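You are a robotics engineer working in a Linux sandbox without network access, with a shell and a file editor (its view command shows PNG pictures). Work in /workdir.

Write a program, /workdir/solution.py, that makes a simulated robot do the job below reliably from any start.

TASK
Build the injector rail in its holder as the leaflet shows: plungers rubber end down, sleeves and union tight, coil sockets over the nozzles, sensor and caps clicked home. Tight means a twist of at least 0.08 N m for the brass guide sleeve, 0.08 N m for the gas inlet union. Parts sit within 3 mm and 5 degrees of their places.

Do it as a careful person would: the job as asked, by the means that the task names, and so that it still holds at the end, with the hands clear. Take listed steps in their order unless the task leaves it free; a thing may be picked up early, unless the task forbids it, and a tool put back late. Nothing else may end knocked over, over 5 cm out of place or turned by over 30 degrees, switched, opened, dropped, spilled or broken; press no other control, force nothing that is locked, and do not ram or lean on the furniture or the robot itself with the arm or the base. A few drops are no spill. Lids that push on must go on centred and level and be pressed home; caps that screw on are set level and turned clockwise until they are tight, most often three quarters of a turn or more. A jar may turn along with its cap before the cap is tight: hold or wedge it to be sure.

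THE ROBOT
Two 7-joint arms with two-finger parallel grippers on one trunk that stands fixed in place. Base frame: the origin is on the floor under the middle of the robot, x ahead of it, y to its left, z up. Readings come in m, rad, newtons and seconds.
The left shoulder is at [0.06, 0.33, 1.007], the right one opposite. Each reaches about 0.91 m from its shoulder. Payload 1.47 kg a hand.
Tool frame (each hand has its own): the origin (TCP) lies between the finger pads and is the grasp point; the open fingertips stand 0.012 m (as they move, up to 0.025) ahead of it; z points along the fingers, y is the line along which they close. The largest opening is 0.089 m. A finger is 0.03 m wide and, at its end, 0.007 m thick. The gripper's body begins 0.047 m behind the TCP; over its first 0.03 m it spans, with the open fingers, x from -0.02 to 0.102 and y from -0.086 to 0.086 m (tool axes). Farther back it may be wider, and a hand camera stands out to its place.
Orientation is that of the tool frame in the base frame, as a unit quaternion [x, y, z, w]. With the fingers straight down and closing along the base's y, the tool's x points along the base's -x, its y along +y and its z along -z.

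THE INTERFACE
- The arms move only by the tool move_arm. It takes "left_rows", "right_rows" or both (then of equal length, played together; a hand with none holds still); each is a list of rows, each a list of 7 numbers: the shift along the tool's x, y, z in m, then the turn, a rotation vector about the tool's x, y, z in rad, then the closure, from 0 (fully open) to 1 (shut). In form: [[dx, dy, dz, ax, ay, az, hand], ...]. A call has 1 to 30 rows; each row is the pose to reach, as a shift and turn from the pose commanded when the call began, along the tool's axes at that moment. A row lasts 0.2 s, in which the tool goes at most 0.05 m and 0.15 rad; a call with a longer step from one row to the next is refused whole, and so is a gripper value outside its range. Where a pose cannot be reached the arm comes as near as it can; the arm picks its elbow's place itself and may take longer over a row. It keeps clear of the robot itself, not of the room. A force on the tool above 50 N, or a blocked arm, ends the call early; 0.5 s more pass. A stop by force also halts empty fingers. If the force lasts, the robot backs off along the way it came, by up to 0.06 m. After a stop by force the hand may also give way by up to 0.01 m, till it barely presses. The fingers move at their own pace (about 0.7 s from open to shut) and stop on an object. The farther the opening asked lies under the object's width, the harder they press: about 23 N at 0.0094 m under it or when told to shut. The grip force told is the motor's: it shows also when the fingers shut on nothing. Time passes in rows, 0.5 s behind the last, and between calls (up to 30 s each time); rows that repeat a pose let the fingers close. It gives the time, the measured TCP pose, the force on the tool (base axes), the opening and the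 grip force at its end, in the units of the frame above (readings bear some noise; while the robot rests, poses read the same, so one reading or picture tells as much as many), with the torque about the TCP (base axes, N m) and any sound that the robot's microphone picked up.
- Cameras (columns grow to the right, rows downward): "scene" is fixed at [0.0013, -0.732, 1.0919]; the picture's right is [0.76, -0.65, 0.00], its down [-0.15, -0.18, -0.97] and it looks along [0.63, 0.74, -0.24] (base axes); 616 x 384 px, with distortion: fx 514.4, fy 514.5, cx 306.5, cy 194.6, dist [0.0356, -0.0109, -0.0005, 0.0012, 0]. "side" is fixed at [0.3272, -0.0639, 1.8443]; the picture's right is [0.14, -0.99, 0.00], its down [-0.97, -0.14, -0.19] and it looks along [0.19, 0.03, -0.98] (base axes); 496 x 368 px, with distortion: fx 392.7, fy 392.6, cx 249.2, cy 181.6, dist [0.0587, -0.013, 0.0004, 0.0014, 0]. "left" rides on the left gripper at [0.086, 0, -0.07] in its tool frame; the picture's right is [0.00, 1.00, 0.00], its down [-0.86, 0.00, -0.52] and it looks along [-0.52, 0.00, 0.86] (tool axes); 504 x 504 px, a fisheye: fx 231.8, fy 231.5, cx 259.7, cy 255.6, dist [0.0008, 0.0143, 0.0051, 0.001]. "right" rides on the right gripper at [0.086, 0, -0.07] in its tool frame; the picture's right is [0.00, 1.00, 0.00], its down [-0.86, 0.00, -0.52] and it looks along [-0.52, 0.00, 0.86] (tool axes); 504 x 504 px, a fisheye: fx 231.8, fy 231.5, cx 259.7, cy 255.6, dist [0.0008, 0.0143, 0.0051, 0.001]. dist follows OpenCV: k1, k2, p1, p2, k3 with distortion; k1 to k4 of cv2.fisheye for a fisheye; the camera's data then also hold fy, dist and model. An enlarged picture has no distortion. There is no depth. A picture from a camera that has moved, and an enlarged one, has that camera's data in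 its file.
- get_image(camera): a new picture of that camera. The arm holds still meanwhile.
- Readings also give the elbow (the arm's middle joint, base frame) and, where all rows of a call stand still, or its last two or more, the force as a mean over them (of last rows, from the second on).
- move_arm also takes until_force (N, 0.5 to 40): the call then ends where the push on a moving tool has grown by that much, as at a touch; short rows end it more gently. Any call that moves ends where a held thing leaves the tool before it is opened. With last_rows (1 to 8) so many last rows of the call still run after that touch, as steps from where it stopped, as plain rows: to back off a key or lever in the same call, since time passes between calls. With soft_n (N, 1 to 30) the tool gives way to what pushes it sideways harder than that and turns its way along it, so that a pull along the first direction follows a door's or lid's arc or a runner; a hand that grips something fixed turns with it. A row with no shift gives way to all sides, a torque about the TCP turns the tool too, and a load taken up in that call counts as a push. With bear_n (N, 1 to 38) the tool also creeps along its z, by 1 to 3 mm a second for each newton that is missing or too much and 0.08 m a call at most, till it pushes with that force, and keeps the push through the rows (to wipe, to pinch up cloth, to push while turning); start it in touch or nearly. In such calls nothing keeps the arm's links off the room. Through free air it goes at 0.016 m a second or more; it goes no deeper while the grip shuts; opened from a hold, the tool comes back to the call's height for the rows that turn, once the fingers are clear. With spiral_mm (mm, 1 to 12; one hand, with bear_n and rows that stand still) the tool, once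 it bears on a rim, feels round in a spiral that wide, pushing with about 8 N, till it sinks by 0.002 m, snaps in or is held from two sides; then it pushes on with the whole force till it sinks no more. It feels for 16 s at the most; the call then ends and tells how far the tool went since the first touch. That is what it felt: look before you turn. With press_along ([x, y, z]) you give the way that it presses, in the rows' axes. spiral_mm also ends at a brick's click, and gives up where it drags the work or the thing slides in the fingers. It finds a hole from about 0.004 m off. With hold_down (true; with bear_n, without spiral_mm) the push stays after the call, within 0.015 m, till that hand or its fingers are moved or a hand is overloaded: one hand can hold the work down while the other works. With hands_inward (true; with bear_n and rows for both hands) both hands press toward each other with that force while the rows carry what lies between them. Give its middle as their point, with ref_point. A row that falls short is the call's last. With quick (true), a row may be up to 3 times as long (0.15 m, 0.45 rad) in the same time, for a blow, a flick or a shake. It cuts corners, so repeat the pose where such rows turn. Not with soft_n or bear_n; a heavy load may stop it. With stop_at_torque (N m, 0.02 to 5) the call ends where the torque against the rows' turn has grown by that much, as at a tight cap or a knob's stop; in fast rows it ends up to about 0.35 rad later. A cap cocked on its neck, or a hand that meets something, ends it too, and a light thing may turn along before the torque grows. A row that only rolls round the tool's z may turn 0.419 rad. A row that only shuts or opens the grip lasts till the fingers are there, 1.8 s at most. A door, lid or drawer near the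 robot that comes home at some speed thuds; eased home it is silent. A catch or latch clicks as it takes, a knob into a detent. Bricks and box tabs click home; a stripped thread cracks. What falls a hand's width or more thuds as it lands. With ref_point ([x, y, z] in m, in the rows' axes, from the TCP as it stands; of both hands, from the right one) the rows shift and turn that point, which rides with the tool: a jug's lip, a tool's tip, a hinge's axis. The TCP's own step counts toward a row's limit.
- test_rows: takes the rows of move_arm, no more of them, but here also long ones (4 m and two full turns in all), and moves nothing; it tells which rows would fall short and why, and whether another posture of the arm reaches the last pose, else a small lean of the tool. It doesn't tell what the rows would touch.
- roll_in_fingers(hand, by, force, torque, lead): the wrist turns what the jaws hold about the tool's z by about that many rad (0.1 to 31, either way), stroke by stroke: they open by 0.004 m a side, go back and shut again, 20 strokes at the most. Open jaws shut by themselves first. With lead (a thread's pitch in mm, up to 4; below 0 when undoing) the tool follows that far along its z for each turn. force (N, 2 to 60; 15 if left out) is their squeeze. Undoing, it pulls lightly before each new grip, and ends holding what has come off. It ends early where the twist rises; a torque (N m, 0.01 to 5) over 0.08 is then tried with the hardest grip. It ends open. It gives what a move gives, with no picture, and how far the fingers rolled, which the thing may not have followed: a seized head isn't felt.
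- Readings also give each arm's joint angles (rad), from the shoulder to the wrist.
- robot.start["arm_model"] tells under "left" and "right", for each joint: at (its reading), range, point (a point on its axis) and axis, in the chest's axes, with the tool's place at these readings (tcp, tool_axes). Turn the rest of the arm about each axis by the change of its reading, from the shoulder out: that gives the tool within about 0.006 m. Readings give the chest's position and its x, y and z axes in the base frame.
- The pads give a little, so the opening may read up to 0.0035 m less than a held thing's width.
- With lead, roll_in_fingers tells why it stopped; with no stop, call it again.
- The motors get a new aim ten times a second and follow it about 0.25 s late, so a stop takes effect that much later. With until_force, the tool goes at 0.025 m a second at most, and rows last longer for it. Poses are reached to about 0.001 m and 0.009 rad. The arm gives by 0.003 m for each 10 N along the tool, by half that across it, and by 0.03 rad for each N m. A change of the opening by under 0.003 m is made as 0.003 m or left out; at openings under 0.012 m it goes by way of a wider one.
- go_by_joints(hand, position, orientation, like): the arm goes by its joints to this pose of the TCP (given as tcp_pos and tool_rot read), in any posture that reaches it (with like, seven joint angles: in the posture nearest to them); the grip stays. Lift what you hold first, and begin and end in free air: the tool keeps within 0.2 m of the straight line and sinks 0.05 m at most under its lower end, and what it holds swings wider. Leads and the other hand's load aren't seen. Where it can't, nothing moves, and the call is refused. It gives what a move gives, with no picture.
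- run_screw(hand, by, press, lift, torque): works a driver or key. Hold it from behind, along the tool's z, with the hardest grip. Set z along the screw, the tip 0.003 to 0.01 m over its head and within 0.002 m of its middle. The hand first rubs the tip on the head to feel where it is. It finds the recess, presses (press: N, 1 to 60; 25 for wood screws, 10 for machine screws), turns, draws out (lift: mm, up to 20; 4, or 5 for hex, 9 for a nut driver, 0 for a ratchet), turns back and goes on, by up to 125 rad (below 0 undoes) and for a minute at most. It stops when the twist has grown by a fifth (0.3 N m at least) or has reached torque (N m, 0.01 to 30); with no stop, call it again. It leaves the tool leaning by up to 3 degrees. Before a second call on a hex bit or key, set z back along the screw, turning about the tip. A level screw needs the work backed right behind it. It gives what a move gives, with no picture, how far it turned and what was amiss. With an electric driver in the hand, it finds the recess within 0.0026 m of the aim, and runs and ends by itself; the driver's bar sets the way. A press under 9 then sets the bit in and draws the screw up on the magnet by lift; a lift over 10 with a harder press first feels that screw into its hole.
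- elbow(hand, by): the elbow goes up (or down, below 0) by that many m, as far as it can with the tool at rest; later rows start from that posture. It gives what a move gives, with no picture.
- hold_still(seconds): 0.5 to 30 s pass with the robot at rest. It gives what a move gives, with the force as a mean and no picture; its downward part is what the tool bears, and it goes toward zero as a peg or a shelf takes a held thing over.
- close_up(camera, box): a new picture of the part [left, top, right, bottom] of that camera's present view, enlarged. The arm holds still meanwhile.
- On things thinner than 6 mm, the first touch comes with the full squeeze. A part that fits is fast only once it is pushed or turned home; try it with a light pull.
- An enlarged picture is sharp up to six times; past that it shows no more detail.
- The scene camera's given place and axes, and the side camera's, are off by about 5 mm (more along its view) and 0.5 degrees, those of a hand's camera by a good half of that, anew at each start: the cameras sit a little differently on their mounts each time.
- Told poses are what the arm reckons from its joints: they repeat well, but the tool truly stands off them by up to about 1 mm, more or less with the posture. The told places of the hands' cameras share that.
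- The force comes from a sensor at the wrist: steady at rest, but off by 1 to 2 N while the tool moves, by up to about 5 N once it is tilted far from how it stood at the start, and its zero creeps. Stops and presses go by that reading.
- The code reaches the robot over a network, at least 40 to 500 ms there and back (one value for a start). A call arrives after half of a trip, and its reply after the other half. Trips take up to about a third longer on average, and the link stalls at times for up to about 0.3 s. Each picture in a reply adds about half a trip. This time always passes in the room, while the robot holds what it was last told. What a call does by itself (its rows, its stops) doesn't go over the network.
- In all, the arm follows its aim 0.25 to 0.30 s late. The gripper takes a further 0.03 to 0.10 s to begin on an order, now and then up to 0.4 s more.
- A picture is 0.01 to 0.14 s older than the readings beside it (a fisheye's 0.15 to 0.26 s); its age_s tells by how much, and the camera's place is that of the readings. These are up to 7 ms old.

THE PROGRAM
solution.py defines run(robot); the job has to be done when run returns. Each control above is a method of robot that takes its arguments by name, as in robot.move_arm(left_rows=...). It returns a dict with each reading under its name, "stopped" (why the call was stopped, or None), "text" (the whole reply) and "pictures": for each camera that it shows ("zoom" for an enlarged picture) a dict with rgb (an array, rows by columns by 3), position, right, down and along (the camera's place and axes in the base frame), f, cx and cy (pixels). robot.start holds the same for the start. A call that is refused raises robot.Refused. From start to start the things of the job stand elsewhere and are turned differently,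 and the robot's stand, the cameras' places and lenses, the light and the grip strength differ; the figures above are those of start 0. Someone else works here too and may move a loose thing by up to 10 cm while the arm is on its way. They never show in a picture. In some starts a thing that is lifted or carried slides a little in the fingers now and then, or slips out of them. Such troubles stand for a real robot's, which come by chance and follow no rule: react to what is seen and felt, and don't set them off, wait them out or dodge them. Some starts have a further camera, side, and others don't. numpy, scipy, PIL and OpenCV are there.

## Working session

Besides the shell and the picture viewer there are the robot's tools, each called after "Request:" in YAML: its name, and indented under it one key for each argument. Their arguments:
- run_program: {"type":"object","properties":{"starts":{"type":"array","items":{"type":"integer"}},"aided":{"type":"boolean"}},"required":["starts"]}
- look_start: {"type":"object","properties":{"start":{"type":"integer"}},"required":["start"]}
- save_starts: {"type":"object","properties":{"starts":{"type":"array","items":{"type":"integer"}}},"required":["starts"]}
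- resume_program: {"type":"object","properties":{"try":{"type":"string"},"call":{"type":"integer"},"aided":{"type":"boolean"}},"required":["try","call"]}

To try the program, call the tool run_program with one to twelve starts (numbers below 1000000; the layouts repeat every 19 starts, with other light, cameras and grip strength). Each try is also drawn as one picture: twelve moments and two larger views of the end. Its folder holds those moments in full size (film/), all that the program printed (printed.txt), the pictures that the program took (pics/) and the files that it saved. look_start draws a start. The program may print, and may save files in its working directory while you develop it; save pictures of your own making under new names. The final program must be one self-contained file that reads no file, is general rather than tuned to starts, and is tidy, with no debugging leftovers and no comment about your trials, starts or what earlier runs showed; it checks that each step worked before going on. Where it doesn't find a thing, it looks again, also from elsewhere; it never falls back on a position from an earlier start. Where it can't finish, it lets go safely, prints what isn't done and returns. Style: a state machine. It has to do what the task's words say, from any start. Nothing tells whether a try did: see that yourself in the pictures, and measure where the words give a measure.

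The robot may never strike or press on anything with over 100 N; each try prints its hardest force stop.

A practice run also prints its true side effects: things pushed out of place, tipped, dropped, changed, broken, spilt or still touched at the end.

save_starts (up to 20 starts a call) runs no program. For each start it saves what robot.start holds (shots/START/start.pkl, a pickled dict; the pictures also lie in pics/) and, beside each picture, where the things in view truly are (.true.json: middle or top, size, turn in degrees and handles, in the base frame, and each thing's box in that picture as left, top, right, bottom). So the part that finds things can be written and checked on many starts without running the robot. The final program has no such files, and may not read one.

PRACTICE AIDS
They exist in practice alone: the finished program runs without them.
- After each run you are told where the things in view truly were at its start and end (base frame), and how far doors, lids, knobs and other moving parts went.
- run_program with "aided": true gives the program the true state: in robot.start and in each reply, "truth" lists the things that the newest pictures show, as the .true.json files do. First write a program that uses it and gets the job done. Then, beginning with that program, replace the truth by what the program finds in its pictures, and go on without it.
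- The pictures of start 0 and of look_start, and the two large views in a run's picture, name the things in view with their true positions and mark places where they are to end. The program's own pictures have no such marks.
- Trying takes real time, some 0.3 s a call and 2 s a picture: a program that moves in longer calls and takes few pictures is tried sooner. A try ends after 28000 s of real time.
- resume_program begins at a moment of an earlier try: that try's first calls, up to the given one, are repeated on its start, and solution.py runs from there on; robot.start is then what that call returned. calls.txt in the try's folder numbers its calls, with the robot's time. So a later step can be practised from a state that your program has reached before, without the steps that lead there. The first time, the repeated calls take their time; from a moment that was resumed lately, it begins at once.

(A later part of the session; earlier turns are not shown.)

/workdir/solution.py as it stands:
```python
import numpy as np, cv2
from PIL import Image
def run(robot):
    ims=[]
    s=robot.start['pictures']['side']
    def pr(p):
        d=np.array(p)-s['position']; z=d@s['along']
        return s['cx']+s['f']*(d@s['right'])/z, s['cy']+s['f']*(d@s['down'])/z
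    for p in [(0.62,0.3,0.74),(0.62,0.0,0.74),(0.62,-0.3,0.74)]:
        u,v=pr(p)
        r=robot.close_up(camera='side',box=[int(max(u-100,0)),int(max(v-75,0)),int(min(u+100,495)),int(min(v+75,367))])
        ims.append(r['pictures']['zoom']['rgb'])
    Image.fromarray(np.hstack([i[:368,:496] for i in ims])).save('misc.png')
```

View /workdir/pics/t.png

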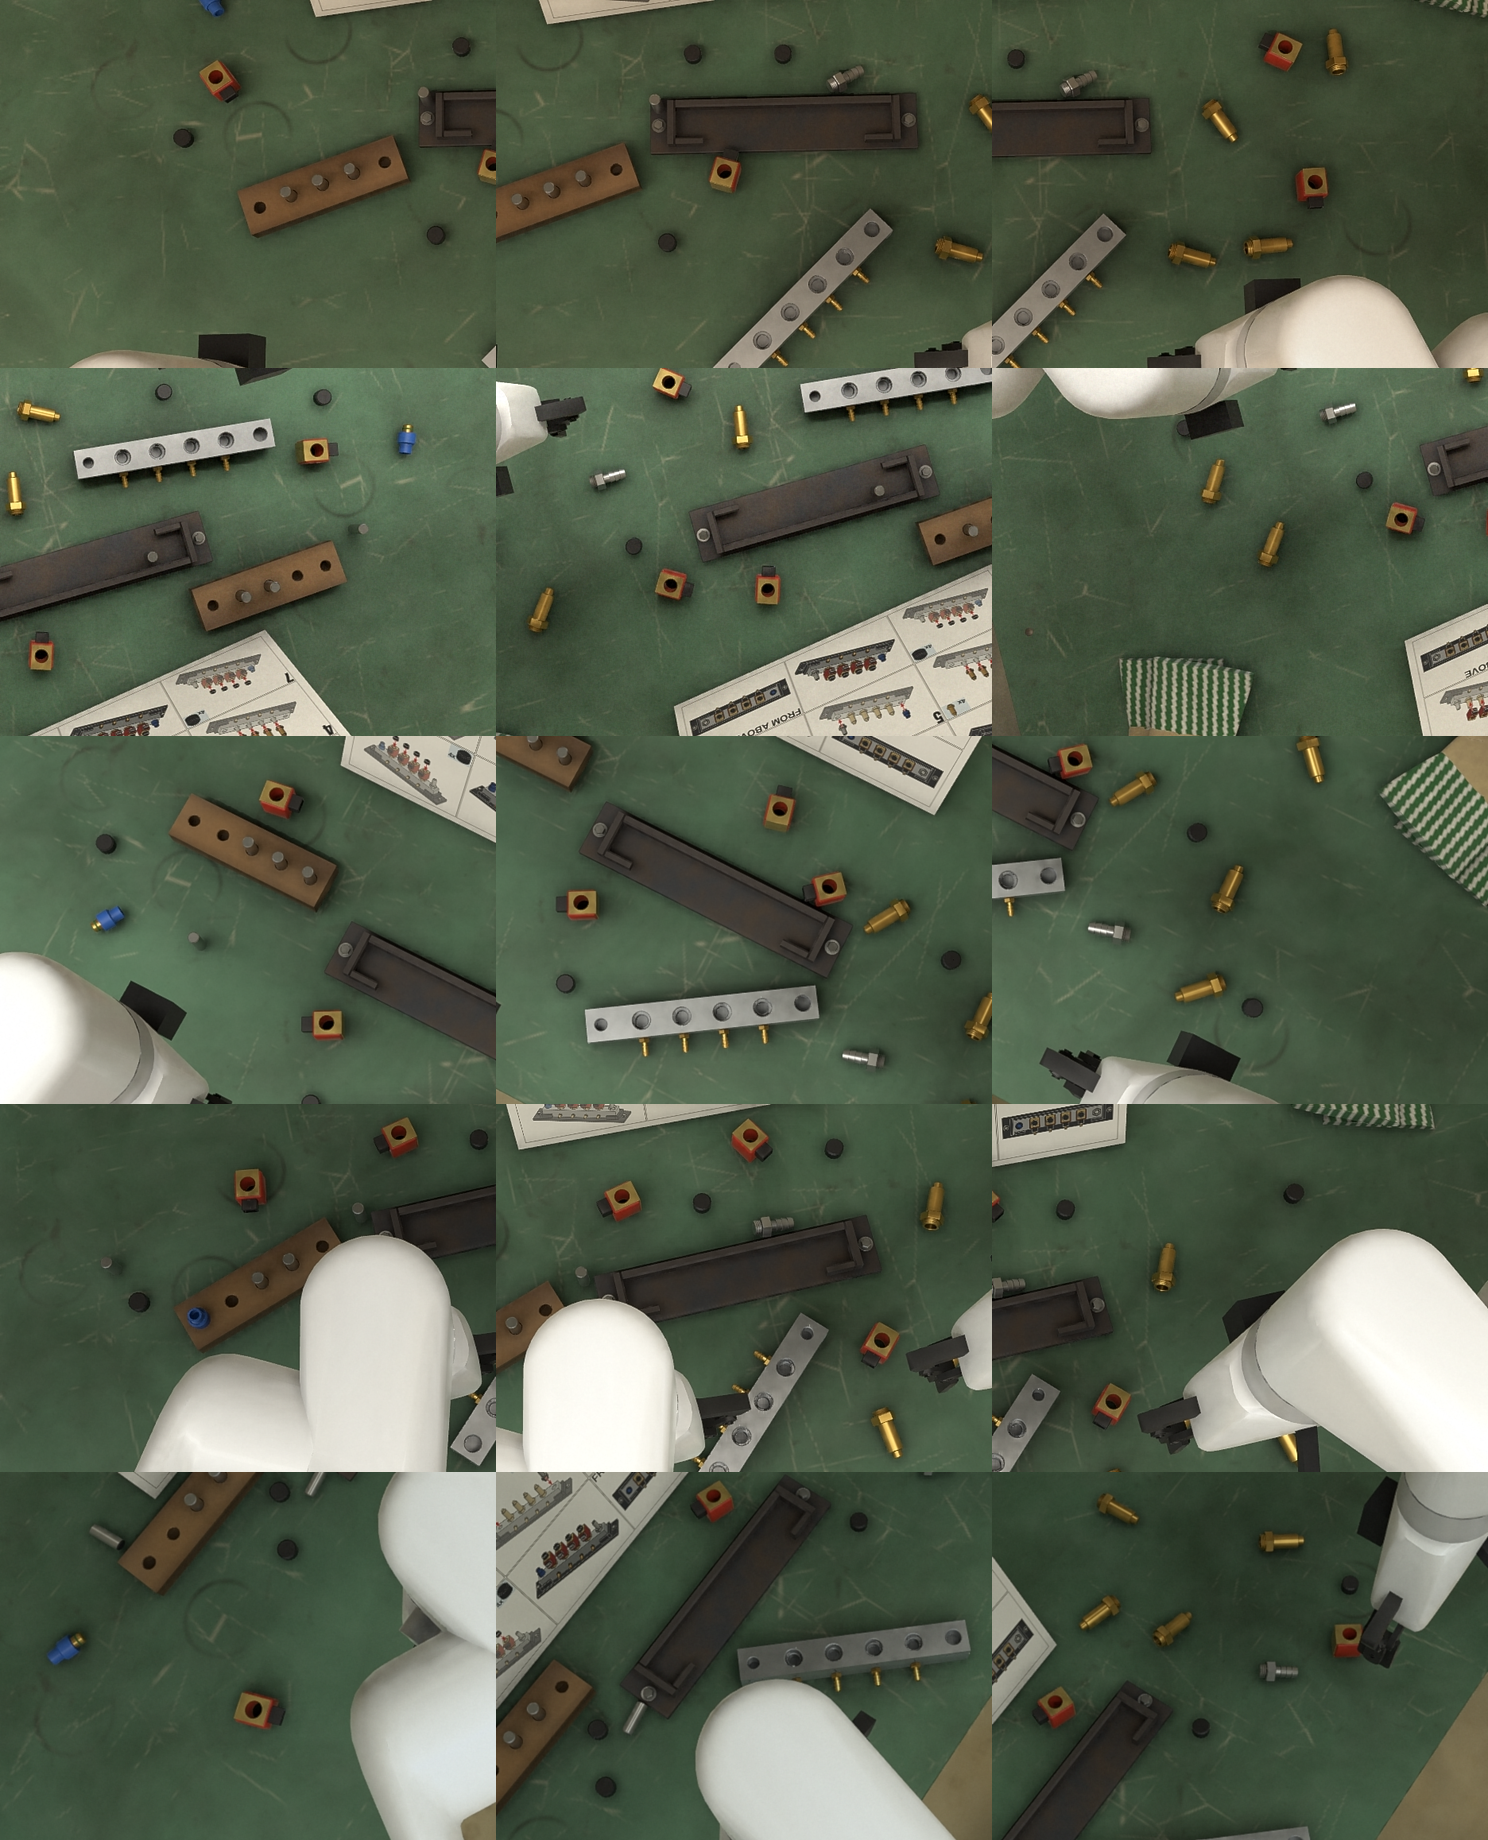

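```bash
cd /workdir; pip list 2>/dev/null | head -50; which gcc g++ cc; python3 -c "
import pickle,numpy as np
np.set_printoptions(precision=4,suppress=True)
for i in (0,3,7):
  s=pickle.load(open(f'shots/{i}/start.pkl','rb'))
  for h in ('left','right'):
    m=s['arm_model'][h]; P=np.array(m['point']);A=np.array(m['axis'])
    print(h,np.linalg.norm(P[3]-P[1]),np.linalg.norm(P[5]-P[3]),P[6]-P[5],np.array(m['tcp'])-P[6], np.array(m['tcp'])+s['chest position']-s[h+'_tcp_pos'])
from scipy.spatial.transform import Rotation as Ro
s=pickle.load(open(f'shots/0/start.pkl','rb'))
for h in ('left','right'):
    m=s['arm_model'][h]; P=np.array(m['point']);A=np.array(m['axis']);t=np.array(m['tcp']);R=np.array(m['tool_axes']).T
    for j in range(7):
        r=Ro.from_rotvec(-A[j]*m['at'][j]).as_matrix()
        P[j+1:]=(P[j+1:]-P[j])@r.T+P[j];A[j+1:]=A[j+1:]@r.T;t=r@(t-P[j])+P[j];R=r@R
    print(P,A,t,R,sep='\n')
"
```

```text
left 0.2976736635982431 0.35119295266277767 [ 0.0681 -0.0334 -0.097 ] [-0.0002  0.     -0.1498] [-0.0004  0.0001 -0.0001]
right 0.297622663787555 0.3511580413432106 [ 0.0574  0.0499 -0.097 ] [ 0.      0.     -0.1498] [0.0001 0.0002 0.    ]
left 0.2977017299244329 0.35107734190630985 [ 0.057  -0.0506 -0.0969] [ 0.     -0.0004 -0.1498] [ 0.0001 -0.0001  0.    ]
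right 0.297696288186467 0.35110178011511134 [ 0.0578  0.0496 -0.0969] [ 0.0002  0.     -0.1498] [ 0.0001  0.0001 -0.    ]
left 0.29762543574096617 0.3511982915675986 [ 0.0687 -0.0324 -0.097 ] [-0.0001  0.0001 -0.1498] [-0.0001  0.0002 -0.0002]
right 0.2977095396523262 0.3511649612361689 [ 0.0634  0.042  -0.097 ] [ 0.0001 -0.0001 -0.1498] [ 0.      0.     -0.0001]
[[ 0.06    0.33    0.    ]
 [ 0.06    0.33    0.    ]
 [ 0.0601  0.33    0.293 ]
 [ 0.1125  0.3301  0.293 ]
 [ 0.0351  0.33    0.6356]
 [ 0.0351  0.33    0.6356]
 [-0.0409  0.33    0.7325]]
[[ 0.      0.     -1.    ]
 [-0.0001  1.0001  0.    ]
 [-0.0001 -0.     -1.    ]
 [-0.0001  1.      0.    ]
 [-0.      0.0001 -1.    ]
 [-0.0001  1.      0.    ]
 [-0.0002  0.0001 -1.    ]]
[-0.0409  0.33    0.8823]
[[-1.      0.0001  0.0002]
 [-0.0001 -1.     -0.0001]
 [ 0.0002 -0.0001  1.    ]]
[[ 0.06   -0.33    0.    ]
 [ 0.06   -0.33    0.    ]
 [ 0.06   -0.3299  0.293 ]
 [ 0.1125 -0.33    0.293 ]
 [ 0.0349 -0.33    0.6354]
 [ 0.0349 -0.33    0.6354]
 [-0.0411 -0.3301  0.7325]]
[[ 0.      0.      1.    ]
 [ 0.0001  1.      0.    ]
 [-0.     -0.0001  1.    ]
 [ 0.0001  1.      0.    ]
 [ 0.     -0.      1.    ]
 [ 0.0001  1.      0.0001]
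 [ 0.0001 -0.      1.    ]]
[-0.0411 -0.33    0.8823]
[[-1.     -0.0002  0.0001]
 [ 0.0002 -1.     -0.    ]
 [ 0.0001 -0.      1.    ]]which: no gcc in (/usr/local/sbin:/usr/local/bin:/usr/sbin:/usr/bin:/sbin:/bin)
which: no g++ in (/usr/local/sbin:/usr/local/bin:/usr/sbin:/usr/bin:/sbin:/bin)
which: no cc in (/usr/local/sbin:/usr/local/bin:/usr/sbin:/usr/bin:/sbin:/bin)
```

```bash
cd /workdir; python3 -c "import importlib.metadata as m; print([(d.metadata['Name'],d.version) for d in m.distributions()])"
cat > dev/xlib.py <<'E'
import numpy as np, cv2, pickle, time
from scipy.spatial.transform import Rotation as Rot
from PIL import Image
np.set_printoptions(precision=4,suppress=True,linewidth=160)
DOWN=np.diag([-1.,1,-1])
def rot(v): return Rot.from_rotvec(v).as_matrix()
def rz(a): return rot([0,0,a])
def ry(a): return rot([0,a,0])
def rx(a): return rot([a,0,0])
class X:
    def __init__(s,robot):
        s.r=robot; s.last=dict(robot.start); s.grip={'left':0.,'right':0.}; s.log=[]
    def pose(s,h): return np.array(s.last[h+'_tcp_pos']),Rot.from_quat(s.last[h+'_tool_rot']).as_matrix()
    def call(s,name,**k):
        t=time.time(); r=getattr(s.r,name)(**k)
        if 'left_tcp_pos' in r: s.last=r
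        s.rt=time.time()-t
        return r
    def go(s,h,p,R=None,grip=None,step=0.04,**k):
        for _ in range(4):
            p0,R0=s.pose(h)
            if R is None: R=R0
            if grip is not None: s.grip[h]=grip
            d=R0.T@(np.array(p)-p0); w=Rot.from_matrix(R0.T@R).as_rotvec()
            n=int(max(1,np.ceil(np.linalg.norm(d)/step),np.ceil(np.linalg.norm(w)/0.13)))
            rows=[list(d*i/n)+list(w*i/n)+[s.grip[h]] for i in range(1,min(n,30)+1)]
            r=s.call('move_arm',**{h+'_rows':rows},**k)
            if r['stopped']: print('stopped',r['stopped'])
            if n<=30 or r['stopped']: break
        return r
    def hand(s,h,g):
        s.grip[h]=g
        return s.call('move_arm',**{h+'_rows':[[0,0,0,0,0,0,g]]})
    def pic(s,h,box=None,tag='',cam=None):
        cam=cam or h
        r=s.call('get_image',camera=cam) if box is None else s.call('close_up',camera=cam,box=[int(b) for b in box])
        p=dict(r['pictures'][cam if box is None else 'zoom']); p['tool']=s.pose(h); p['tag']=tag; p['hand']=h; p['width']=s.last[h+'_width']
        s.log.append(p); return p
    def save(s): pickle.dump(s.log,open('log.pkl','wb'))
E
cat dev/xlib.py > solution.py; cat >> solution.py <<'E'
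def run(robot):
    x=X(robot)
    r=x.go('left',[0.55,0.25,0.95],DOWN); print(r['text'],list(r.keys()),list(r.get('pictures',{}).keys()),x.rt)
    x.pic('left'); print(x.rt)
    r=x.call('close_up',camera='left',box=[130,130,390,390]); print(r['text'],list(r.keys()),x.rt)
    for b in ([130,130,390,390],[200,280,320,400],[170,240,350,420],[60,240,260,440]):
        x.pic('left',b); print(x.rt)
    for g in (0.5,0.8,1.0):
        r=x.hand('left',g); print(g,r['left_width'],r['left_finger_force'],x.rt)
        x.pic('left'); x.pic('left',[170,240,350,420])
    r=x.call('close_up',camera='scene',box=[150,50,300,150])
    r=x.call('test_rows',right_rows=[[-0.33,0.136,0.26,0,0,0,0]]); print(r['text'],list(r.keys()),x.rt)
    r=x.call('test_rows',right_rows=[[-0.32,0.136,0.26,0,0,0,0],[-0.325,0.136,0.26,0,0,0,0],[-0.33,0.136,0.26,0,0,0,0],[-0.335,0.136,0.26,0,0,0,0],[-0.34,0.136,0.26,0,0,0,0],[-0.35,0.136,0.26,0,0,0,0]]); print(r['text'],x.rt)
    t=time.time(); a=np.random.rand(1000,1000); b=a@a; print('mm',time.time()-t)
    import os; print(os.cpu_count(), os.getcwd(), os.path.exists('/workdir/dev'))
    x.save()
E
```

```text
[('opencv-python-headless', '4.12.0.88'), ('PyOpenGL', '3.1.10'), ('scipy', '1.16.1'), ('pillow', '12.3.0'), ('fsspec', '2024.12.0'), ('numpy', '2.3.5'), ('absl-py', '2.2.2'), ('glfw', '2.10.0'), ('mujoco', '3.10.0'), ('etils', '1.12.0'), ('typing_extensions', '4.15.0'), ('importlib_resources', '6.4.4'), ('zipp', '3.21.0')]
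```

Request:
run_program:
  starts: [0]

```text
start 0: the program ran to its end; ended at 14 s after 19 calls; force stops 0; side effects: none; picture: runs/006_start0/film.png
truly, at the start (base frame, m): injector rail middle [0.556, -0.151, 0.755], turned 10.0 degrees; injector plunger middle [0.583, 0.321, 0.758], turned 164.0 degrees; injector coil middle [0.654, 0.348, 0.755], turned 4.0 degrees; injector plunger middle [0.753, 0.324, 0.768], turned -93.0 degrees; injector coil middle [0.539, 0.23, 0.755], turned 92.0 degrees; injector plunger middle [0.751, 0.288, 0.768], turned -93.0 degrees; injector coil middle [0.744, -0.369, 0.755], turned -18.0 degrees; injector plunger middle [0.653, 0.231, 0.758], turned 112.0 degrees; injector coil middle [0.49, -0.288, 0.755], turned 179.0 degrees; brass guide sleeve middle [0.742, -0.242, 0.75], turned 157.0 degrees; coil retaining cap middle [0.456, 0.183, 0.746], turned -43.0 degrees; brass guide sleeve middle [0.532, -0.231, 0.75], turned -177.0 degrees; coil retaining cap middle [0.611, 0.035, 0.746], turned -103.0 degrees; brass guide sleeve middle [0.646, -0.354, 0.75], turned 20.0 degrees; coil retaining cap middle [0.534, 0.089, 0.746], turned 132.0 degrees; brass guide sleeve middle [0.815, -0.146, 0.75], turned 180.0 degrees
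truly, at the end (base frame, m): injector rail middle [0.556, -0.151, 0.755], turned 10.0 degrees; injector plunger middle [0.583, 0.321, 0.758], turned 164.0 degrees; injector coil middle [0.654, 0.348, 0.755], turned 4.0 degrees; injector plunger middle [0.753, 0.324, 0.768], turned -93.0 degrees; injector coil middle [0.539, 0.23, 0.755], turned 92.0 degrees; injector plunger middle [0.751, 0.288, 0.768], turned -93.0 degrees; injector coil middle [0.744, -0.369, 0.755], turned -18.0 degrees; injector plunger middle [0.653, 0.231, 0.758], turned 112.0 degrees; injector coil middle [0.49, -0.288, 0.755], turned 179.0 degrees; brass guide sleeve middle [0.742, -0.242, 0.75], turned 157.0 degrees; coil retaining cap middle [0.456, 0.183, 0.746], turned -43.0 degrees; brass guide sleeve middle [0.532, -0.231, 0.75], turned -177.0 degrees; coil retaining cap middle [0.611, 0.035, 0.746], turned -103.0 degrees; brass guide sleeve middle [0.646, -0.354, 0.75], turned 20.0 degrees; coil retaining cap middle [0.534, 0.089, 0.746], turned 132.0 degrees; brass guide sleeve middle [0.815, -0.146, 0.75], turned 180.0 degrees
time: 2.5
left_tcp_pos: [0.5499, 0.2491, 0.9509]
left_tool_rot: [0.0, 1.0, 0.0, 0.0]
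left_wrist_force: [-0.1, 0.0, 0.1]
left_wrist_torque: [0.0, -0.02, 0.0]
left_width: 0.0888
left_finger_force: 0.2
left_joint angles: [0.562, 0.113, -0.415, 1.963, 0.052, 1.075, -3.016]
left_elbow: [0.1399, 0.3049, 1.2929]
right_tcp_pos: [0.3671, -0.1359, 1.0829]
right_tool_rot: [0.001, 1.0, 0.0, 0.0]
right_wrist_force: [0.0, 0.0, 0.6]
right_wrist_torque: [-0.01, 0.0, 0.0]
right_width: 0.0888
right_finger_force: 0.0
right_joint angles: [1.049, -0.424, -0.382, 2.087, -0.155, 1.452, -2.424]
right_elbow: [0.0391, -0.4059, 1.294]
left joints allow a turn about the tool's z of: [0.0, -6.109]
chest position: [-0.0002, 0.0, 1.007]
chest axes: [[1.0, 0.0, 0.0], [0.0, 1.0, 0.0], [0.0, 0.0, 1.0]] ['stopped', 'text', 'time', 'left_tcp_pos', 'left_tool_rot', 'left_wrist_force', 'left_wrist_torque', 'left_width', 'left_finger_force', 'left_joint angles', 'left_elbow', 'right_tcp_pos', 'right_tool_rot', 'right_wrist_force', 'right_wrist_torque', 'right_width', 'right_finger_force', 'right_joint angles', 'right_elbow', "left joints allow a turn about the tool's z of", 'chest position', 'chest axes', 'pictures'] [] 0.7212138175964355
0.6357462406158447
1.52 times; it has an f, cx and cy of its own ['stopped', 'text', '1.52 times; it has an f, cx and cy of its own', 'pictures'] 0.707578182220459
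0.5641489028930664
0.7125205993652344
0.5568230152130127
0.6160619258880615
0.5 0.0449 0.0 0.8011302947998047
0.8 0.0175 0.1 0.49973106384277344
1.0 0.0 18.8 0.39075207710266113
every row is in reach ['stopped', 'text', 'every row is in reach', 'pictures'] 0.223984956741333
right hand would fall short: row 5, 6 (row 5: the arm is stretched; short by 0.005 m and 0.0 rad; no clear posture reaches the last pose from here; it does with the tool turned by [0.192, -0.192, 0.0] rad about the base axes) 0.41208338737487793
mm 0.05362844467163086
2 /workdir/runs/006_start0 True
```

```bash
cd /workdir; cat > dev/mont.py <<'E'
import sys,pickle,numpy as np,cv2
from PIL import Image
def mont(ims,cols=3,out='/workdir/pics/t.png',size=None):
    if size: ims=[cv2.resize(i,(size,int(size*i.shape[0]/i.shape[1])),interpolation=cv2.INTER_AREA) for i in ims]
    H=max(i.shape[0] for i in ims);W=max(i.shape[1] for i in ims)
    rows=(len(ims)+cols-1)//cols
    o=np.zeros((rows*H,cols*W,3),np.uint8)
    for k,i in enumerate(ims):
        if i.ndim==2: i=np.dstack([i]*3)
        o[k//cols*H:k//cols*H+i.shape[0],k%cols*W:k%cols*W+i.shape[1]]=i
    Image.fromarray(o).save(out)
if __name__=='__main__':
    L=pickle.load(open(sys.argv[1]+'/log.pkl','rb'))
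    idx=eval(sys.argv[2]) if len(sys.argv)>2 else range(len(L))
    for i in idx: print(i,L[i]['tag'],L[i]['f'],L[i]['cx'],L[i]['cy'],L[i]['along'])
    mont([L[i]['rgb'] for i in idx],int(sys.argv[3]) if len(sys.argv)>3 else 3,size=int(sys.argv[4]) if len(sys.argv)>4 else None)
E
python3 dev/mont.py runs/006_start0 "[0,1,2,3,4,5,6,8,10]"
```

```text
0  231.8 259.7 255.6 [ 5.159e-01 -2.000e-04 -8.567e-01]
1  351.6 251.1 241.2 [ 5.158e-01 -1.000e-04 -8.568e-01]
2  799.0 250.5 -84.5 [ 5.158e-01 -1.000e-04 -8.568e-01]
3  507.0 250.9 39.4 [ 5.158e-01 -1.000e-04 -8.568e-01]
4  225.6 483.6 20.1 [ 5.158e-01 -1.000e-04 -8.568e-01]
5  231.8 259.7 255.6 [ 5.154e-01 -3.000e-04 -8.569e-01]
6  507.0 250.9 39.4 [ 5.155e-01 -3.000e-04 -8.569e-01]
8  507.0 250.9 39.4 [ 5.155e-01 -3.000e-04 -8.569e-01]
10  507.0 250.9 39.4 [ 5.155e-01 -3.000e-04 -8.569e-01]
```

View /workdir/pics/t.png

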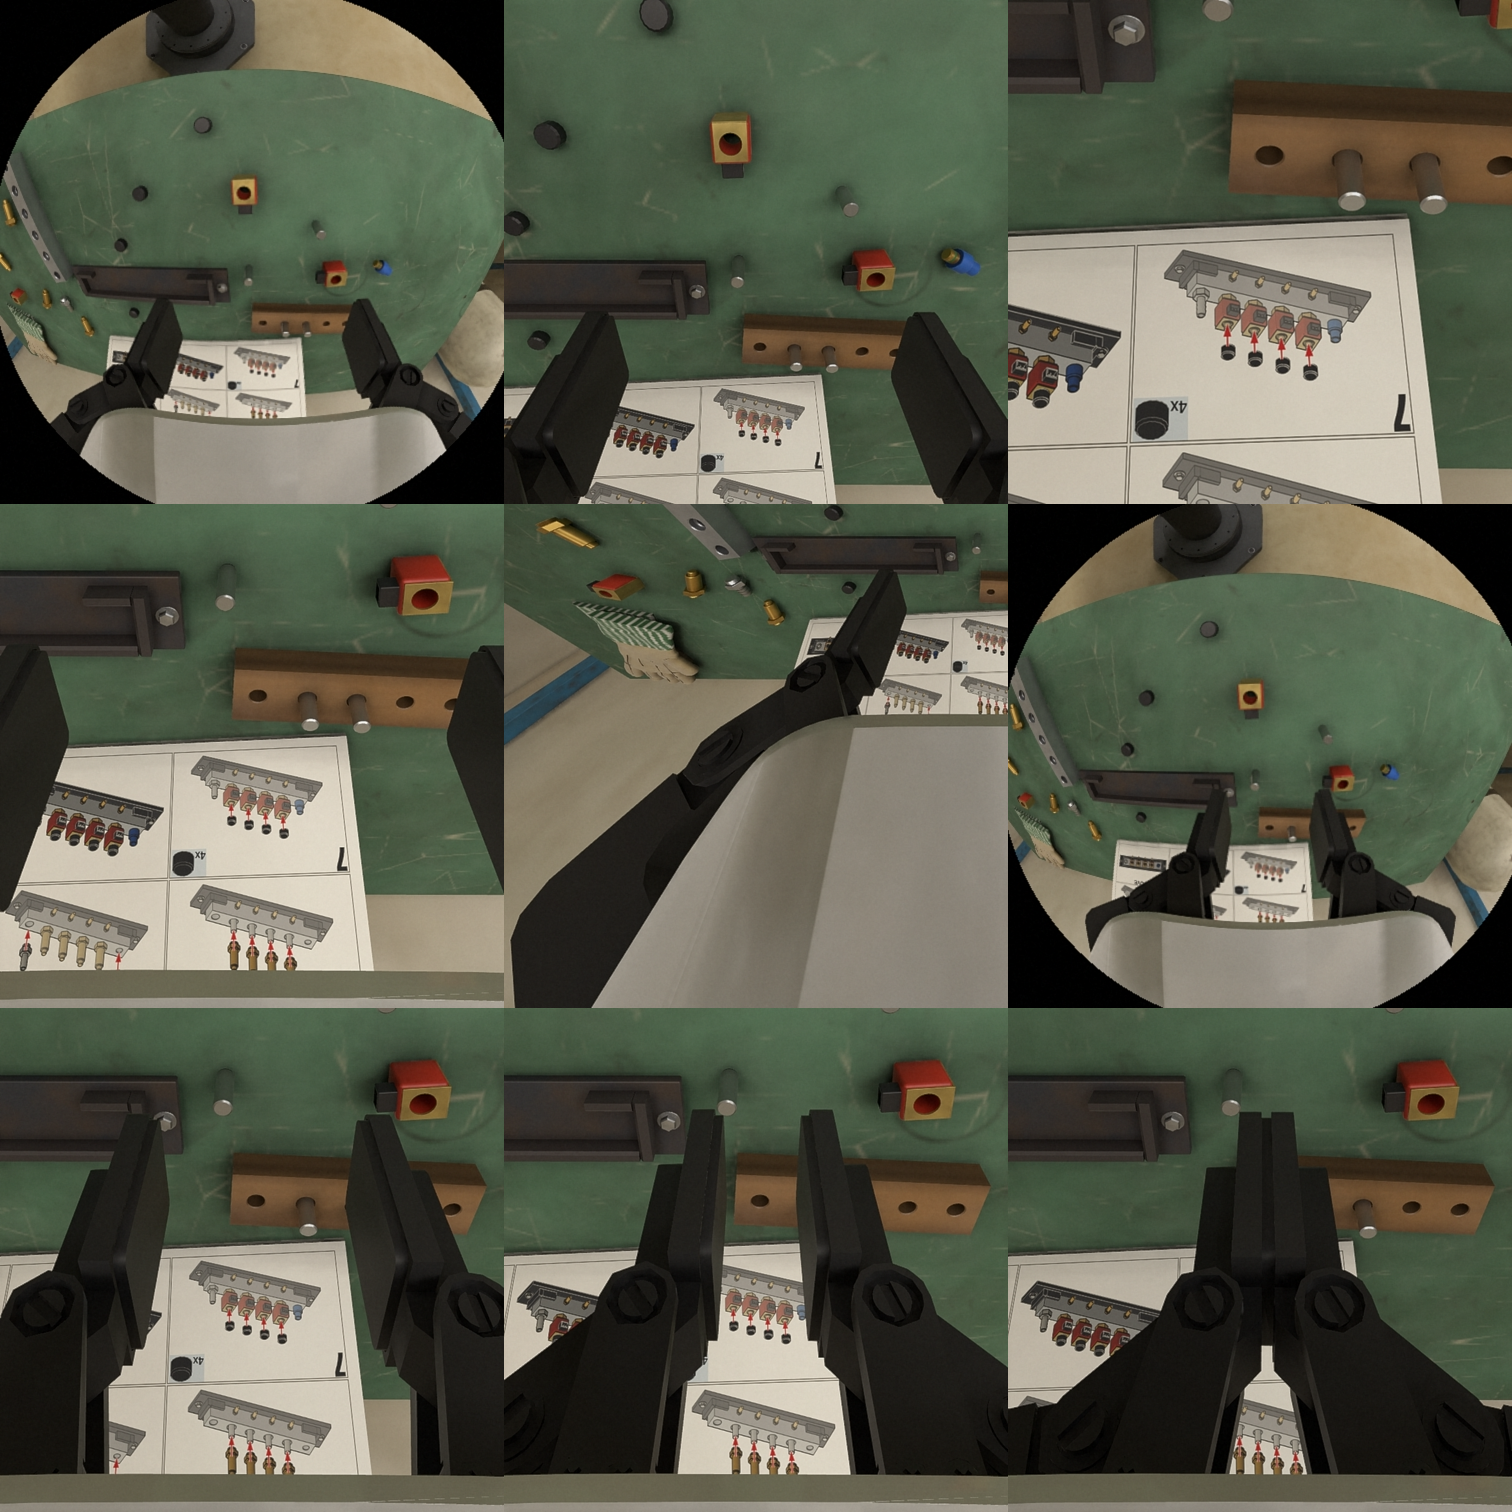

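```bash
cd /workdir; cat >> dev/xlib.py <<'E'
CAM_P=np.array([0.086,0,-0.07]); _a=np.arcsin(0.5157)
CAM_R=np.array([[0,1,0],[-np.cos(_a),0,-np.sin(_a)],[-np.sin(_a),0,np.cos(_a)]]).T
def tool_of(yaw,tilt=(0,0)): return rot([tilt[0],tilt[1],0])@rz(yaw)@DOWN
def split(R):
    z=-R[:,2]; ax=np.cross([0,0,1],z); s=np.linalg.norm(ax)
    sw=ax/s*np.arctan2(s,z[2]) if s>1e-9 else np.zeros(3)
    M=rot(-sw)@R@DOWN
    return np.arctan2(M[1,0],M[0,0]),sw[:2]
def goy(x,h,p,yaw,tilt=(0,0)):
    """yaw unwrapped, tracked in x.yaw"""
    if not hasattr(x,'yaw'): x.yaw={'left':0.,'right':0.}
    p0,R0=x.pose(h); y0,t0=split(R0); y0+=2*np.pi*np.round((x.yaw[h]-y0)/2/np.pi)
    p=np.array(p,float);tilt=np.array(tilt,float)
    n=int(max(1,np.ceil(np.linalg.norm(p-p0)/0.04),np.ceil((abs(yaw-y0)+np.linalg.norm(tilt-t0))/0.13)))
    P=[(p0+(p-p0)*i/n,tool_of(y0+(yaw-y0)*i/n,t0+(tilt-t0)*i/n)) for i in range(1,n+1)]
    while P:
        pc,Rc=x.pose(h)
        rows=[list(Rc.T@(a-pc))+list(Rot.from_matrix(Rc.T@b).as_rotvec())+[x.grip[h]] for a,b in P[:30]]; P=P[30:]
        r=x.call('move_arm',**{h+'_rows':rows})
        if r['stopped']: print('stopped',r['stopped']); break
    x.yaw[h]=yaw
    pe,Re=x.pose(h)
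    print(h,p,round(yaw,2),tilt,'err',(pe-p)*1000,np.round(np.linalg.norm(Rot.from_matrix(Re.T@tool_of(yaw,tilt)).as_rotvec()),3),x.last[h+'_joint angles'])
    return r
def box_for(x,h,pt,half):
    p,R=x.pose(h); c=CAM_R.T@(R.T@(np.array(pt)-p)-CAM_P)
    th=np.arctan2(np.hypot(c[0],c[1]),c[2]); r=231.8*th*(1+0.0008*th**2+0.0143*th**4)
    u=259.7+r*c[0]/np.hypot(c[0],c[1]); v=255.6+r*c[1]/np.hypot(c[0],c[1])
    return [u-half,v-half,u+half,v+half]
def look_from(x,h,pt,yaw,dist=0.17,tilt=(0,0),half=42,tag='',ang=0.0):
    R=tool_of(yaw,tilt); ray=R@CAM_R@np.array([0,-np.sin(ang),np.cos(ang)])
    goy(x,h,np.array(pt)-ray*dist-R@CAM_P,yaw,tilt)
    p=x.pic(h,box_for(x,h,pt,half),tag); p['pt']=pt; return p
E
cat dev/xlib.py > solution.py; cat >> solution.py <<'E'
def run(robot):
    x=X(robot)
    goy(x,'right',[0.3,-0.45,1.05],0)
    for h,s in (('left',1),('right',-1)):
        for p,yaw,t in [((0.45,0.35,0.95),0,(0,0)),((0.6,0.35,0.95),0,(0,0)),((0.6,0.15,0.95),-0.0,(0,0)),((0.5,0.2,0.92),-0.9,(0,0)),((0.5,0.2,0.92),-1.8,(0,0)),((0.5,0.2,0.92),-2.7,(0,0)),((0.5,0.2,0.92),-1.5,(0.4,0)),((0.5,0.2,0.92),-1.5,(-0.4,0)),((0.5,0.2,0.92),-0.8,(0,-0.4)),((0.45,0.2,0.92),-0.8,(0,0.3))]:
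            goy(x,h,np.array(p)*[1,s,1],yaw if h=='left' else -yaw,t)
            x.pic(h,[140,70,380,310],'cal')
        goy(x,h,[0.45,0.3*s,0.92],-0.8*s)
        for g in (0,0.5,0.8,1):
            x.hand(h,g); x.pic(h,[150,200,370,420],'fing')
        x.hand(h,0)
        if h=='left':
            for tag,pt in [('coil',(0.539,0.23,0.755)),('plunger',(0.583,0.321,0.758)),('cap',(0.456,0.183,0.746)),('sensor',(0.66,0.425,0.75)),('hl',(0.68,0.16,0.75)),('block',(0.752,0.306,0.76))]:
                for yaw,t,ang in ((-0.3,(0,0),0.45),(-0.3,(0,-0.35),0.1),(-1.3,(0,0),0.05),(-2.2,(0,0),0.1)):
                    if pt[0]>0.7 and yaw<-2: continue
                    look_from(x,h,pt,yaw,0.19,t,42 if tag not in('hl','block') else 90,tag,ang)
        else:
            for tag,pt in [('sleeve',(0.532,-0.231,0.75)),('union',(0.765,-0.165,0.75)),('rail',(0.556,-0.151,0.76)),('hr',(0.68,-0.08,0.75))]:
                for yaw,t,ang in ((0.3,(0,0),0.45),(0.3,(0,-0.35),0.1),(1.3,(0,0),0.05),(2.2,(0,0),0.1)):
                    if pt[0]>0.7 and yaw>2: continue
                    look_from(x,h,pt,yaw,0.19 if tag!='rail' else 0.25,t,{'hr':90,'rail':120}.get(tag,42),tag,ang)
        goy(x,h,[0.3,0.45*s,1.05],0)
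    x.save()
E
```

```text
(no output)
```

Request:
run_program:
  starts: [0]

```text
start 0: the program ran to its end; ended at 163 s after 139 calls; force stops 0; side effects: none; picture: runs/007_start0/film.png
truly, at the start (base frame, m): injector rail middle [0.556, -0.151, 0.755], turned 10.0 degrees; injector plunger middle [0.583, 0.321, 0.758], turned 164.0 degrees; injector coil middle [0.654, 0.348, 0.755], turned 4.0 degrees; injector plunger middle [0.753, 0.324, 0.768], turned -93.0 degrees; injector coil middle [0.539, 0.23, 0.755], turned 92.0 degrees; injector plunger middle [0.751, 0.288, 0.768], turned -93.0 degrees; injector coil middle [0.744, -0.369, 0.755], turned -18.0 degrees; injector plunger middle [0.653, 0.231, 0.758], turned 112.0 degrees; injector coil middle [0.49, -0.288, 0.755], turned 179.0 degrees; brass guide sleeve middle [0.742, -0.242, 0.75], turned 157.0 degrees; coil retaining cap middle [0.456, 0.183, 0.746], turned -43.0 degrees; brass guide sleeve middle [0.532, -0.231, 0.75], turned -177.0 degrees; coil retaining cap middle [0.611, 0.035, 0.746], turned -103.0 degrees; brass guide sleeve middle [0.646, -0.354, 0.75], turned 20.0 degrees; coil retaining cap middle [0.534, 0.089, 0.746], turned 132.0 degrees; brass guide sleeve middle [0.815, -0.146, 0.75], turned 180.0 degrees
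truly, at the end (base frame, m): injector rail middle [0.556, -0.151, 0.755], turned 10.0 degrees; injector plunger middle [0.583, 0.321, 0.758], turned 164.0 degrees; injector coil middle [0.654, 0.348, 0.755], turned 4.0 degrees; injector plunger middle [0.753, 0.324, 0.768], turned -93.0 degrees; injector coil middle [0.539, 0.23, 0.755], turned 92.0 degrees; injector plunger middle [0.751, 0.288, 0.768], turned -93.0 degrees; injector coil middle [0.744, -0.369, 0.755], turned -18.0 degrees; injector plunger middle [0.653, 0.231, 0.758], turned 112.0 degrees; injector coil middle [0.49, -0.288, 0.755], turned 179.0 degrees; brass guide sleeve middle [0.742, -0.242, 0.75], turned 157.0 degrees; coil retaining cap middle [0.456, 0.183, 0.746], turned -43.0 degrees; brass guide sleeve middle [0.532, -0.231, 0.75], turned -177.0 degrees; coil retaining cap middle [0.611, 0.035, 0.746], turned -103.0 degrees; brass guide sleeve middle [0.646, -0.354, 0.75], turned 20.0 degrees; coil retaining cap middle [0.534, 0.089, 0.746], turned 132.0 degrees; brass guide sleeve middle [0.815, -0.146, 0.75], turned 180.0 degrees
0.5  -0.2   0.92] 0.8 [ 0.  -0.4] err [-0.2  0.1  0.6] 0.011 [2.091, -1.691, -1.134, 2.405, -1.73, 1.85, -2.707]
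right [ 0.45 -0.2   0.92] 0.8 [0.  0.3] err [ 0.3 -0.2  0.3] 0.004 [2.313, -1.627, -1.133, 1.927, -1.154, 2.11, -2.686]
right [ 0.45 -0.3   0.92] 0.8 [0. 0.] err [-0.1  0.5 -0.6] 0.007 [1.958, -1.763, -1.03, 2.258, -1.363, 2.105, -2.864]
right [ 0.5975 -0.2107  0.8692] 0.3 [0. 0.] err [0.0851 0.6339 0.2005] 0.005 [2.393, -1.656, -1.225, 1.738, -1.602, 1.929, -2.471]
right [ 0.5014 -0.2296  0.8471] 0.3 [ 0.   -0.35] err [-0.0784 -0.7061 -0.7444] 0.005 [1.908, -1.672, -1.36, 2.464, -1.803, 1.655, -2.262]
right [ 0.531  -0.2346  0.8475] 1.3 [0. 0.] err [-8.9037  2.7889  0.3202] 0.306 [2.077, -1.646, -1.318, 2.175, -1.58, 1.773, -3.063]
right [ 0.5292 -0.2272  0.8518] 2.2 [0. 0.] err [-7.1999 -4.7468 -4.0549] 1.192 [2.077, -1.646, -1.318, 2.175, -1.58, 1.773, -3.061]
right [ 0.8305 -0.1447  0.8692] 0.3 [0. 0.] err [-77.2149 -22.1661  -6.0995] 0.177 [3.002, -1.464, -1.398, 0.695, -1.651, 1.74, -3.061]
right [ 0.7344 -0.1636  0.8471] 0.3 [ 0.   -0.35] err [-0.0784 -0.2061  0.1556] 0.003 [2.573, -1.492, -1.506, 1.466, -1.775, 1.429, -2.529]
right [ 0.764  -0.1686  0.8475] 1.3 [0. 0.] err [-17.5037   3.2889  -0.1798] 0.635 [2.709, -1.442, -1.548, 1.21, -1.607, 1.487, -3.06]
right [ 0.6163 -0.1324  0.9389] 0.3 [0. 0.] err [-0.3589 -1.3403  0.1532] 0.008 [2.597, -1.297, -1.384, 1.473, -1.316, 1.773, -2.459]
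right [ 0.4838 -0.1572  0.8997] 0.3 [ 0.   -0.35] err [-0.6566  0.2756  1.8098] 0.009 [2.096, -1.375, -1.267, 2.372, -1.55, 1.559, -2.082]
right [ 0.5474 -0.1819  0.9104] 1.3 [0. 0.] err [-13.1243   5.7904  -2.3682] 0.228 [2.339, -1.616, -1.168, 1.979, -1.52, 1.934, -3.061]
right [ 0.5683 -0.1679  0.916 ] 2.2 [0. 0.] err [-33.8981  -8.3046  -7.8933] 1.119 [2.339, -1.616, -1.168, 1.979, -1.522, 1.934, -3.06]
right [ 0.7455 -0.0597  0.8692] 0.3 [0. 0.] err [-35.0149 -18.5661   5.7005] 0.121 [3.063, -1.372, -1.578, 0.808, -1.428, 1.695, -2.826]
right [ 0.6494 -0.0786  0.8471] 0.3 [ 0.   -0.35] err [ 0.9216 -1.2061  0.0556] 0.006 [2.592, -1.34, -1.6, 1.714, -1.676, 1.37, -2.246]
right [ 0.679  -0.0836  0.8475] 1.3 [0. 0.] err [-10.7037   2.1889   0.2202] 0.402 [2.751, -1.443, -1.504, 1.388, -1.569, 1.59, -3.06]
right [ 0.6772 -0.0762  0.8518] 2.2 [0. 0.] err [-8.9999 -5.2468 -4.1549] 1.288 [2.751, -1.442, -1.504, 1.389, -1.569, 1.588, -3.058]
right [ 0.3  -0.45  1.05] 0 [0. 0.] err [-0.1 -1.8 -0.9] 0.01 [1.299, -1.545, -0.66, 2.292, -0.841, 2.176, -2.442]
```

```bash
cd /workdir; head -48 runs/007_start0/printed.txt | cut -c1-170
```

```text
right [ 0.3  -0.45  1.05] 0 [0. 0.] err [ 0.7  0.  -0.4] 0.006 [0.757, -1.124, -0.681, 2.361, -0.611, 1.754, -2.848]
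left [0.45 0.35 0.95] 0 [0. 0.] err [ 0.3 -0.1  0.3] 0.004 [0.52, -0.283, -0.536, 2.342, -0.162, 1.054, -3.06]
left [0.6  0.35 0.95] 0 [0. 0.] err [-0.1 -0.6  0.2] 0.002 [2.157, -0.483, -2.005, 1.763, -0.471, 1.199, -2.857]
left [0.6  0.15 0.95] -0.0 [0. 0.] err [-0.2  1.6 -0.5] 0.006 [2.634, -0.574, -2.079, 1.628, -0.529, 1.251, -2.484]
left [0.5  0.2  0.92] -0.9 [0. 0.] err [-0.2  0.4  0.9] 0.003 [2.042, -0.962, -1.41, 2.087, -0.965, 1.398, -3.058]
left [0.5  0.2  0.92] -1.8 [0. 0.] err [ 0.1 -0.3  0.7] 0.681 [2.356, -1.777, -1.014, 2.026, -1.513, 2.161, -3.06]
left [0.5  0.2  0.92] -2.7 [0. 0.] err [-0.7 -1.1 -1.1] 1.581 [2.381, -1.82, -0.986, 2.03, -1.546, 2.203, -3.058]
left [0.5  0.2  0.92] -1.5 [0.4 0. ] err [-0.4 -0.9 -0.5] 0.55 [2.391, -1.833, -0.974, 2.028, -1.555, 2.218, -3.056]
left [0.5  0.2  0.92] -1.5 [-0.4  0. ] err [-0.4 -0.8 -0.5] 0.552 [2.391, -1.831, -0.974, 2.028, -1.555, 2.218, -3.056]
left [0.5  0.2  0.92] -0.8 [ 0.  -0.4] err [-0.4  0.6 -0.7] 0.006 [2.08, -1.686, -1.14, 2.407, -1.724, 1.838, -2.707]
left [0.45 0.2  0.92] -0.8 [0.  0.3] err [-0.1  0.3  0.3] 0.002 [2.311, -1.618, -1.138, 1.925, -1.145, 2.107, -2.688]
left [0.45 0.3  0.92] -0.8 [0. 0.] err [ 0.4 -1.6 -0.5] 0.006 [1.957, -1.747, -1.037, 2.262, -1.363, 2.094, -2.861]
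left [0.6045 0.2097 0.8742] -0.3 [0. 0.] err [ 0.3851  0.6661 -0.1995] 0.005 [2.403, -1.634, -1.23, 1.702, -1.587, 1.915, -2.487]
left [0.5084 0.2286 0.8521] -0.3 [ 0.   -0.35] err [-0.1784 -0.1939 -0.3444] 0.004 [1.937, -1.684, -1.34, 2.435, -1.799, 1.677, -2.272]
left [0.538  0.2336 0.8525] -1.3 [0. 0.] err [-8.9037 -1.6889  0.0202] 0.32 [2.096, -1.655, -1.302, 2.15, -1.588, 1.792, -3.058]
left [0.5362 0.2262 0.8568] -2.2 [0. 0.] err [-7.1999  5.7468 -4.1549] 1.206 [2.096, -1.653, -1.302, 2.15, -1.588, 1.792, -3.056]
left [0.6485 0.3007 0.8772] -0.3 [0. 0.] err [ 0.5851 -0.3339 -0.2995] 0.008 [2.318, -1.543, -1.297, 1.541, -1.546, 1.852, -2.717]
left [0.5524 0.3196 0.8551] -0.3 [ 0.   -0.35] err [-0.1784  0.3061 -0.1444] 0.01 [1.768, -1.663, -1.36, 2.332, -1.785, 1.58, -2.52]
left [0.582  0.3246 0.8555] -1.3 [0. 0.] err [-15.6037  -2.7889  -0.4798] 0.541 [1.894, -1.55, -1.367, 2.122, -1.587, 1.62, -3.06]
left [0.5802 0.3172 0.8598] -2.2 [0. 0.] err [-13.7999   4.5468  -4.6549] 1.422 [1.894, -1.552, -1.365, 2.122, -1.588, 1.62, -3.058]
left [0.5215 0.1627 0.8652] -0.3 [0. 0.] err [0.3851 0.4661 0.3005] 0.005 [2.286, -1.45, -1.37, 1.998, -1.379, 1.696, -2.274]
left [0.4254 0.1816 0.8431] -0.3 [ 0.   -0.35] err [-0.4784 -0.2939  1.2556] 0.002 [1.93, -1.499, -1.347, 2.637, -1.688, 1.567, -2.009]
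left [0.455  0.1866 0.8435] -1.3 [0. 0.] err [-2.9037 -0.8889 -1.3798] 0.1 [2.171, -1.836, -1.239, 2.302, -1.58, 1.977, -3.065]
left [0.4532 0.1792 0.8478] -2.2 [0. 0.] err [-0.9999  6.8468 -5.3549] 0.998 [2.173, -1.833, -1.239, 2.302, -1.58, 1.979, -3.063]
left [0.7255 0.4047 0.8692] -0.3 [0. 0.] err [-5.6149 -5.3339  0.9005] 0.014 [2.409, -1.473, -1.384, 1.121, -1.567, 1.78, -3.06]
left [0.6294 0.4236 0.8471] -0.3 [ 0.   -0.35] err [-0.6784  0.1061 -0.9444] 0.008 [1.77, -1.66, -1.398, 2.018, -1.785, 1.473, -2.815]
left [0.659  0.4286 0.8475] -1.3 [0. 0.] err [-23.5037  -2.8889  -0.3798] 0.811 [1.822, -1.447, -1.496, 1.908, -1.581, 1.374, -3.067]
left [0.6572 0.4212 0.8518] -2.2 [0. 0.] err [-21.6999   4.3468  -4.8549] 1.686 [1.822, -1.449, -1.496, 1.909, -1.581, 1.374, -3.065]
left [0.7455 0.1397 0.8692] -0.3 [0. 0.] err [-0.8149  6.3661 -0.9995] 0.004 [3.06, -1.377, -1.627, 0.637, -1.412, 1.688, -2.88]
left [0.6494 0.1586 0.8471] -0.3 [ 0.   -0.35] err [-0.3784 -3.2939 -0.4444] 0.004 [2.379, -1.347, -1.574, 1.845, -1.676, 1.346, -2.32]
left [0.679  0.1636 0.8475] -1.3 [0. 0.] err [-13.8037  -2.4889   0.7202] 0.459 [2.519, -1.503, -1.435, 1.581, -1.628, 1.614, -3.056]
left [0.6772 0.1562 0.8518] -2.2 [0. 0.] err [-12.0999   4.8468  -3.5549] 1.34 [2.519, -1.503, -1.435, 1.581, -1.628, 1.614, -3.056]
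left [0.8175 0.2857 0.8792] -0.3 [0. 0.] err [-116.0149  -94.5339  -24.2995] 0.452 [2.58, -1.487, -1.436, 1.374, -1.597, 1.639, -3.068]
left [0.7214 0.3046 0.8571] -0.3 [ 0.   -0.35] err [-0.6784 -0.6939  0.2556] 0.007 [2.236, -1.534, -1.443, 1.646, -1.765, 1.44, -2.688]
left [0.751  0.3096 0.8575] -1.3 [0. 0.] err [-21.9037  -2.1889   0.5202] 0.745 [2.325, -1.379, -1.573, 1.48, -1.539, 1.4, -3.06]
left [0.3  0.45 1.05] 0 [0. 0.] err [-0.7 -0.1 -1.7] 0.008 [1.11, -1.401, -0.698, 2.325, -0.778, 2.014, -2.574]
right [ 0.45 -0.35  0.95] 0 [0. 0.] err [ 0.3 -1.2  0. ] 0.007 [1.239, -0.634, -1.119, 2.306, -0.604, 1.22, -2.693]
right [ 0.6  -0.35  0.95] 0 [0. 0.] err [0.4 2.  1.5] 0.007 [2.079, -0.597, -1.859, 1.749, -0.602, 1.258, -2.773]
right [ 0.6  -0.15  0.95] 0.0 [0. 0.] err [ 0.1 -0.8 -1.4] 0.003 [2.576, -0.661, -1.96, 1.613, -0.632, 1.302, -2.421]
right [ 0.5  -0.2   0.92] 0.9 [0. 0.] err [-1.   0.   1.1] 0.007 [2.046, -0.963, -1.408, 2.086, -0.965, 1.405, -3.06]
right [ 0.5  -0.2   0.92] 1.8 [0. 0.] err [-0.7 -0.1  0.3] 0.686 [2.342, -1.775, -1.019, 2.037, -1.51, 2.147, -3.058]
right [ 0.5  -0.2   0.92] 2.7 [0. 0.] err [0.  0.6 0.3] 1.586 [2.346, -1.772, -1.021, 2.033, -1.51, 2.145, -3.06]
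right [ 0.5  -0.2   0.92] 1.5 [0.4 0. ] err [-0.9  0.4 -0.1] 0.544 [2.398, -1.859, -0.955, 2.035, -1.571, 2.236, -3.058]
right [ 0.5  -0.2   0.92] 1.5 [-0.4  0. ] err [-0.9  0.2 -0.1] 0.557 [2.398, -1.857, -0.955, 2.035, -1.571, 2.236, -3.058]
right [ 0.5  -0.2   0.92] 0.8 [ 0.  -0.4] err [-0.2  0.1  0.6] 0.011 [2.091, -1.691, -1.134, 2.405, -1.73, 1.85, -2.707]
right [ 0.45 -0.2   0.92] 0.8 [0.  0.3] err [ 0.3 -0.2  0.3] 0.004 [2.313, -1.627, -1.133, 1.927, -1.154, 2.11, -2.686]
right [ 0.45 -0.3   0.92] 0.8 [0. 0.] err [-0.1  0.5 -0.6] 0.007 [1.958, -1.763, -1.03, 2.258, -1.363, 2.105, -2.864]
right [ 0.5975 -0.2107  0.8692] 0.3 [0. 0.] err [0.0851 0.6339 0.2005] 0.005 [2.393, -1.656, -1.225, 1.738, -1.602, 1.929, -2.471]
```

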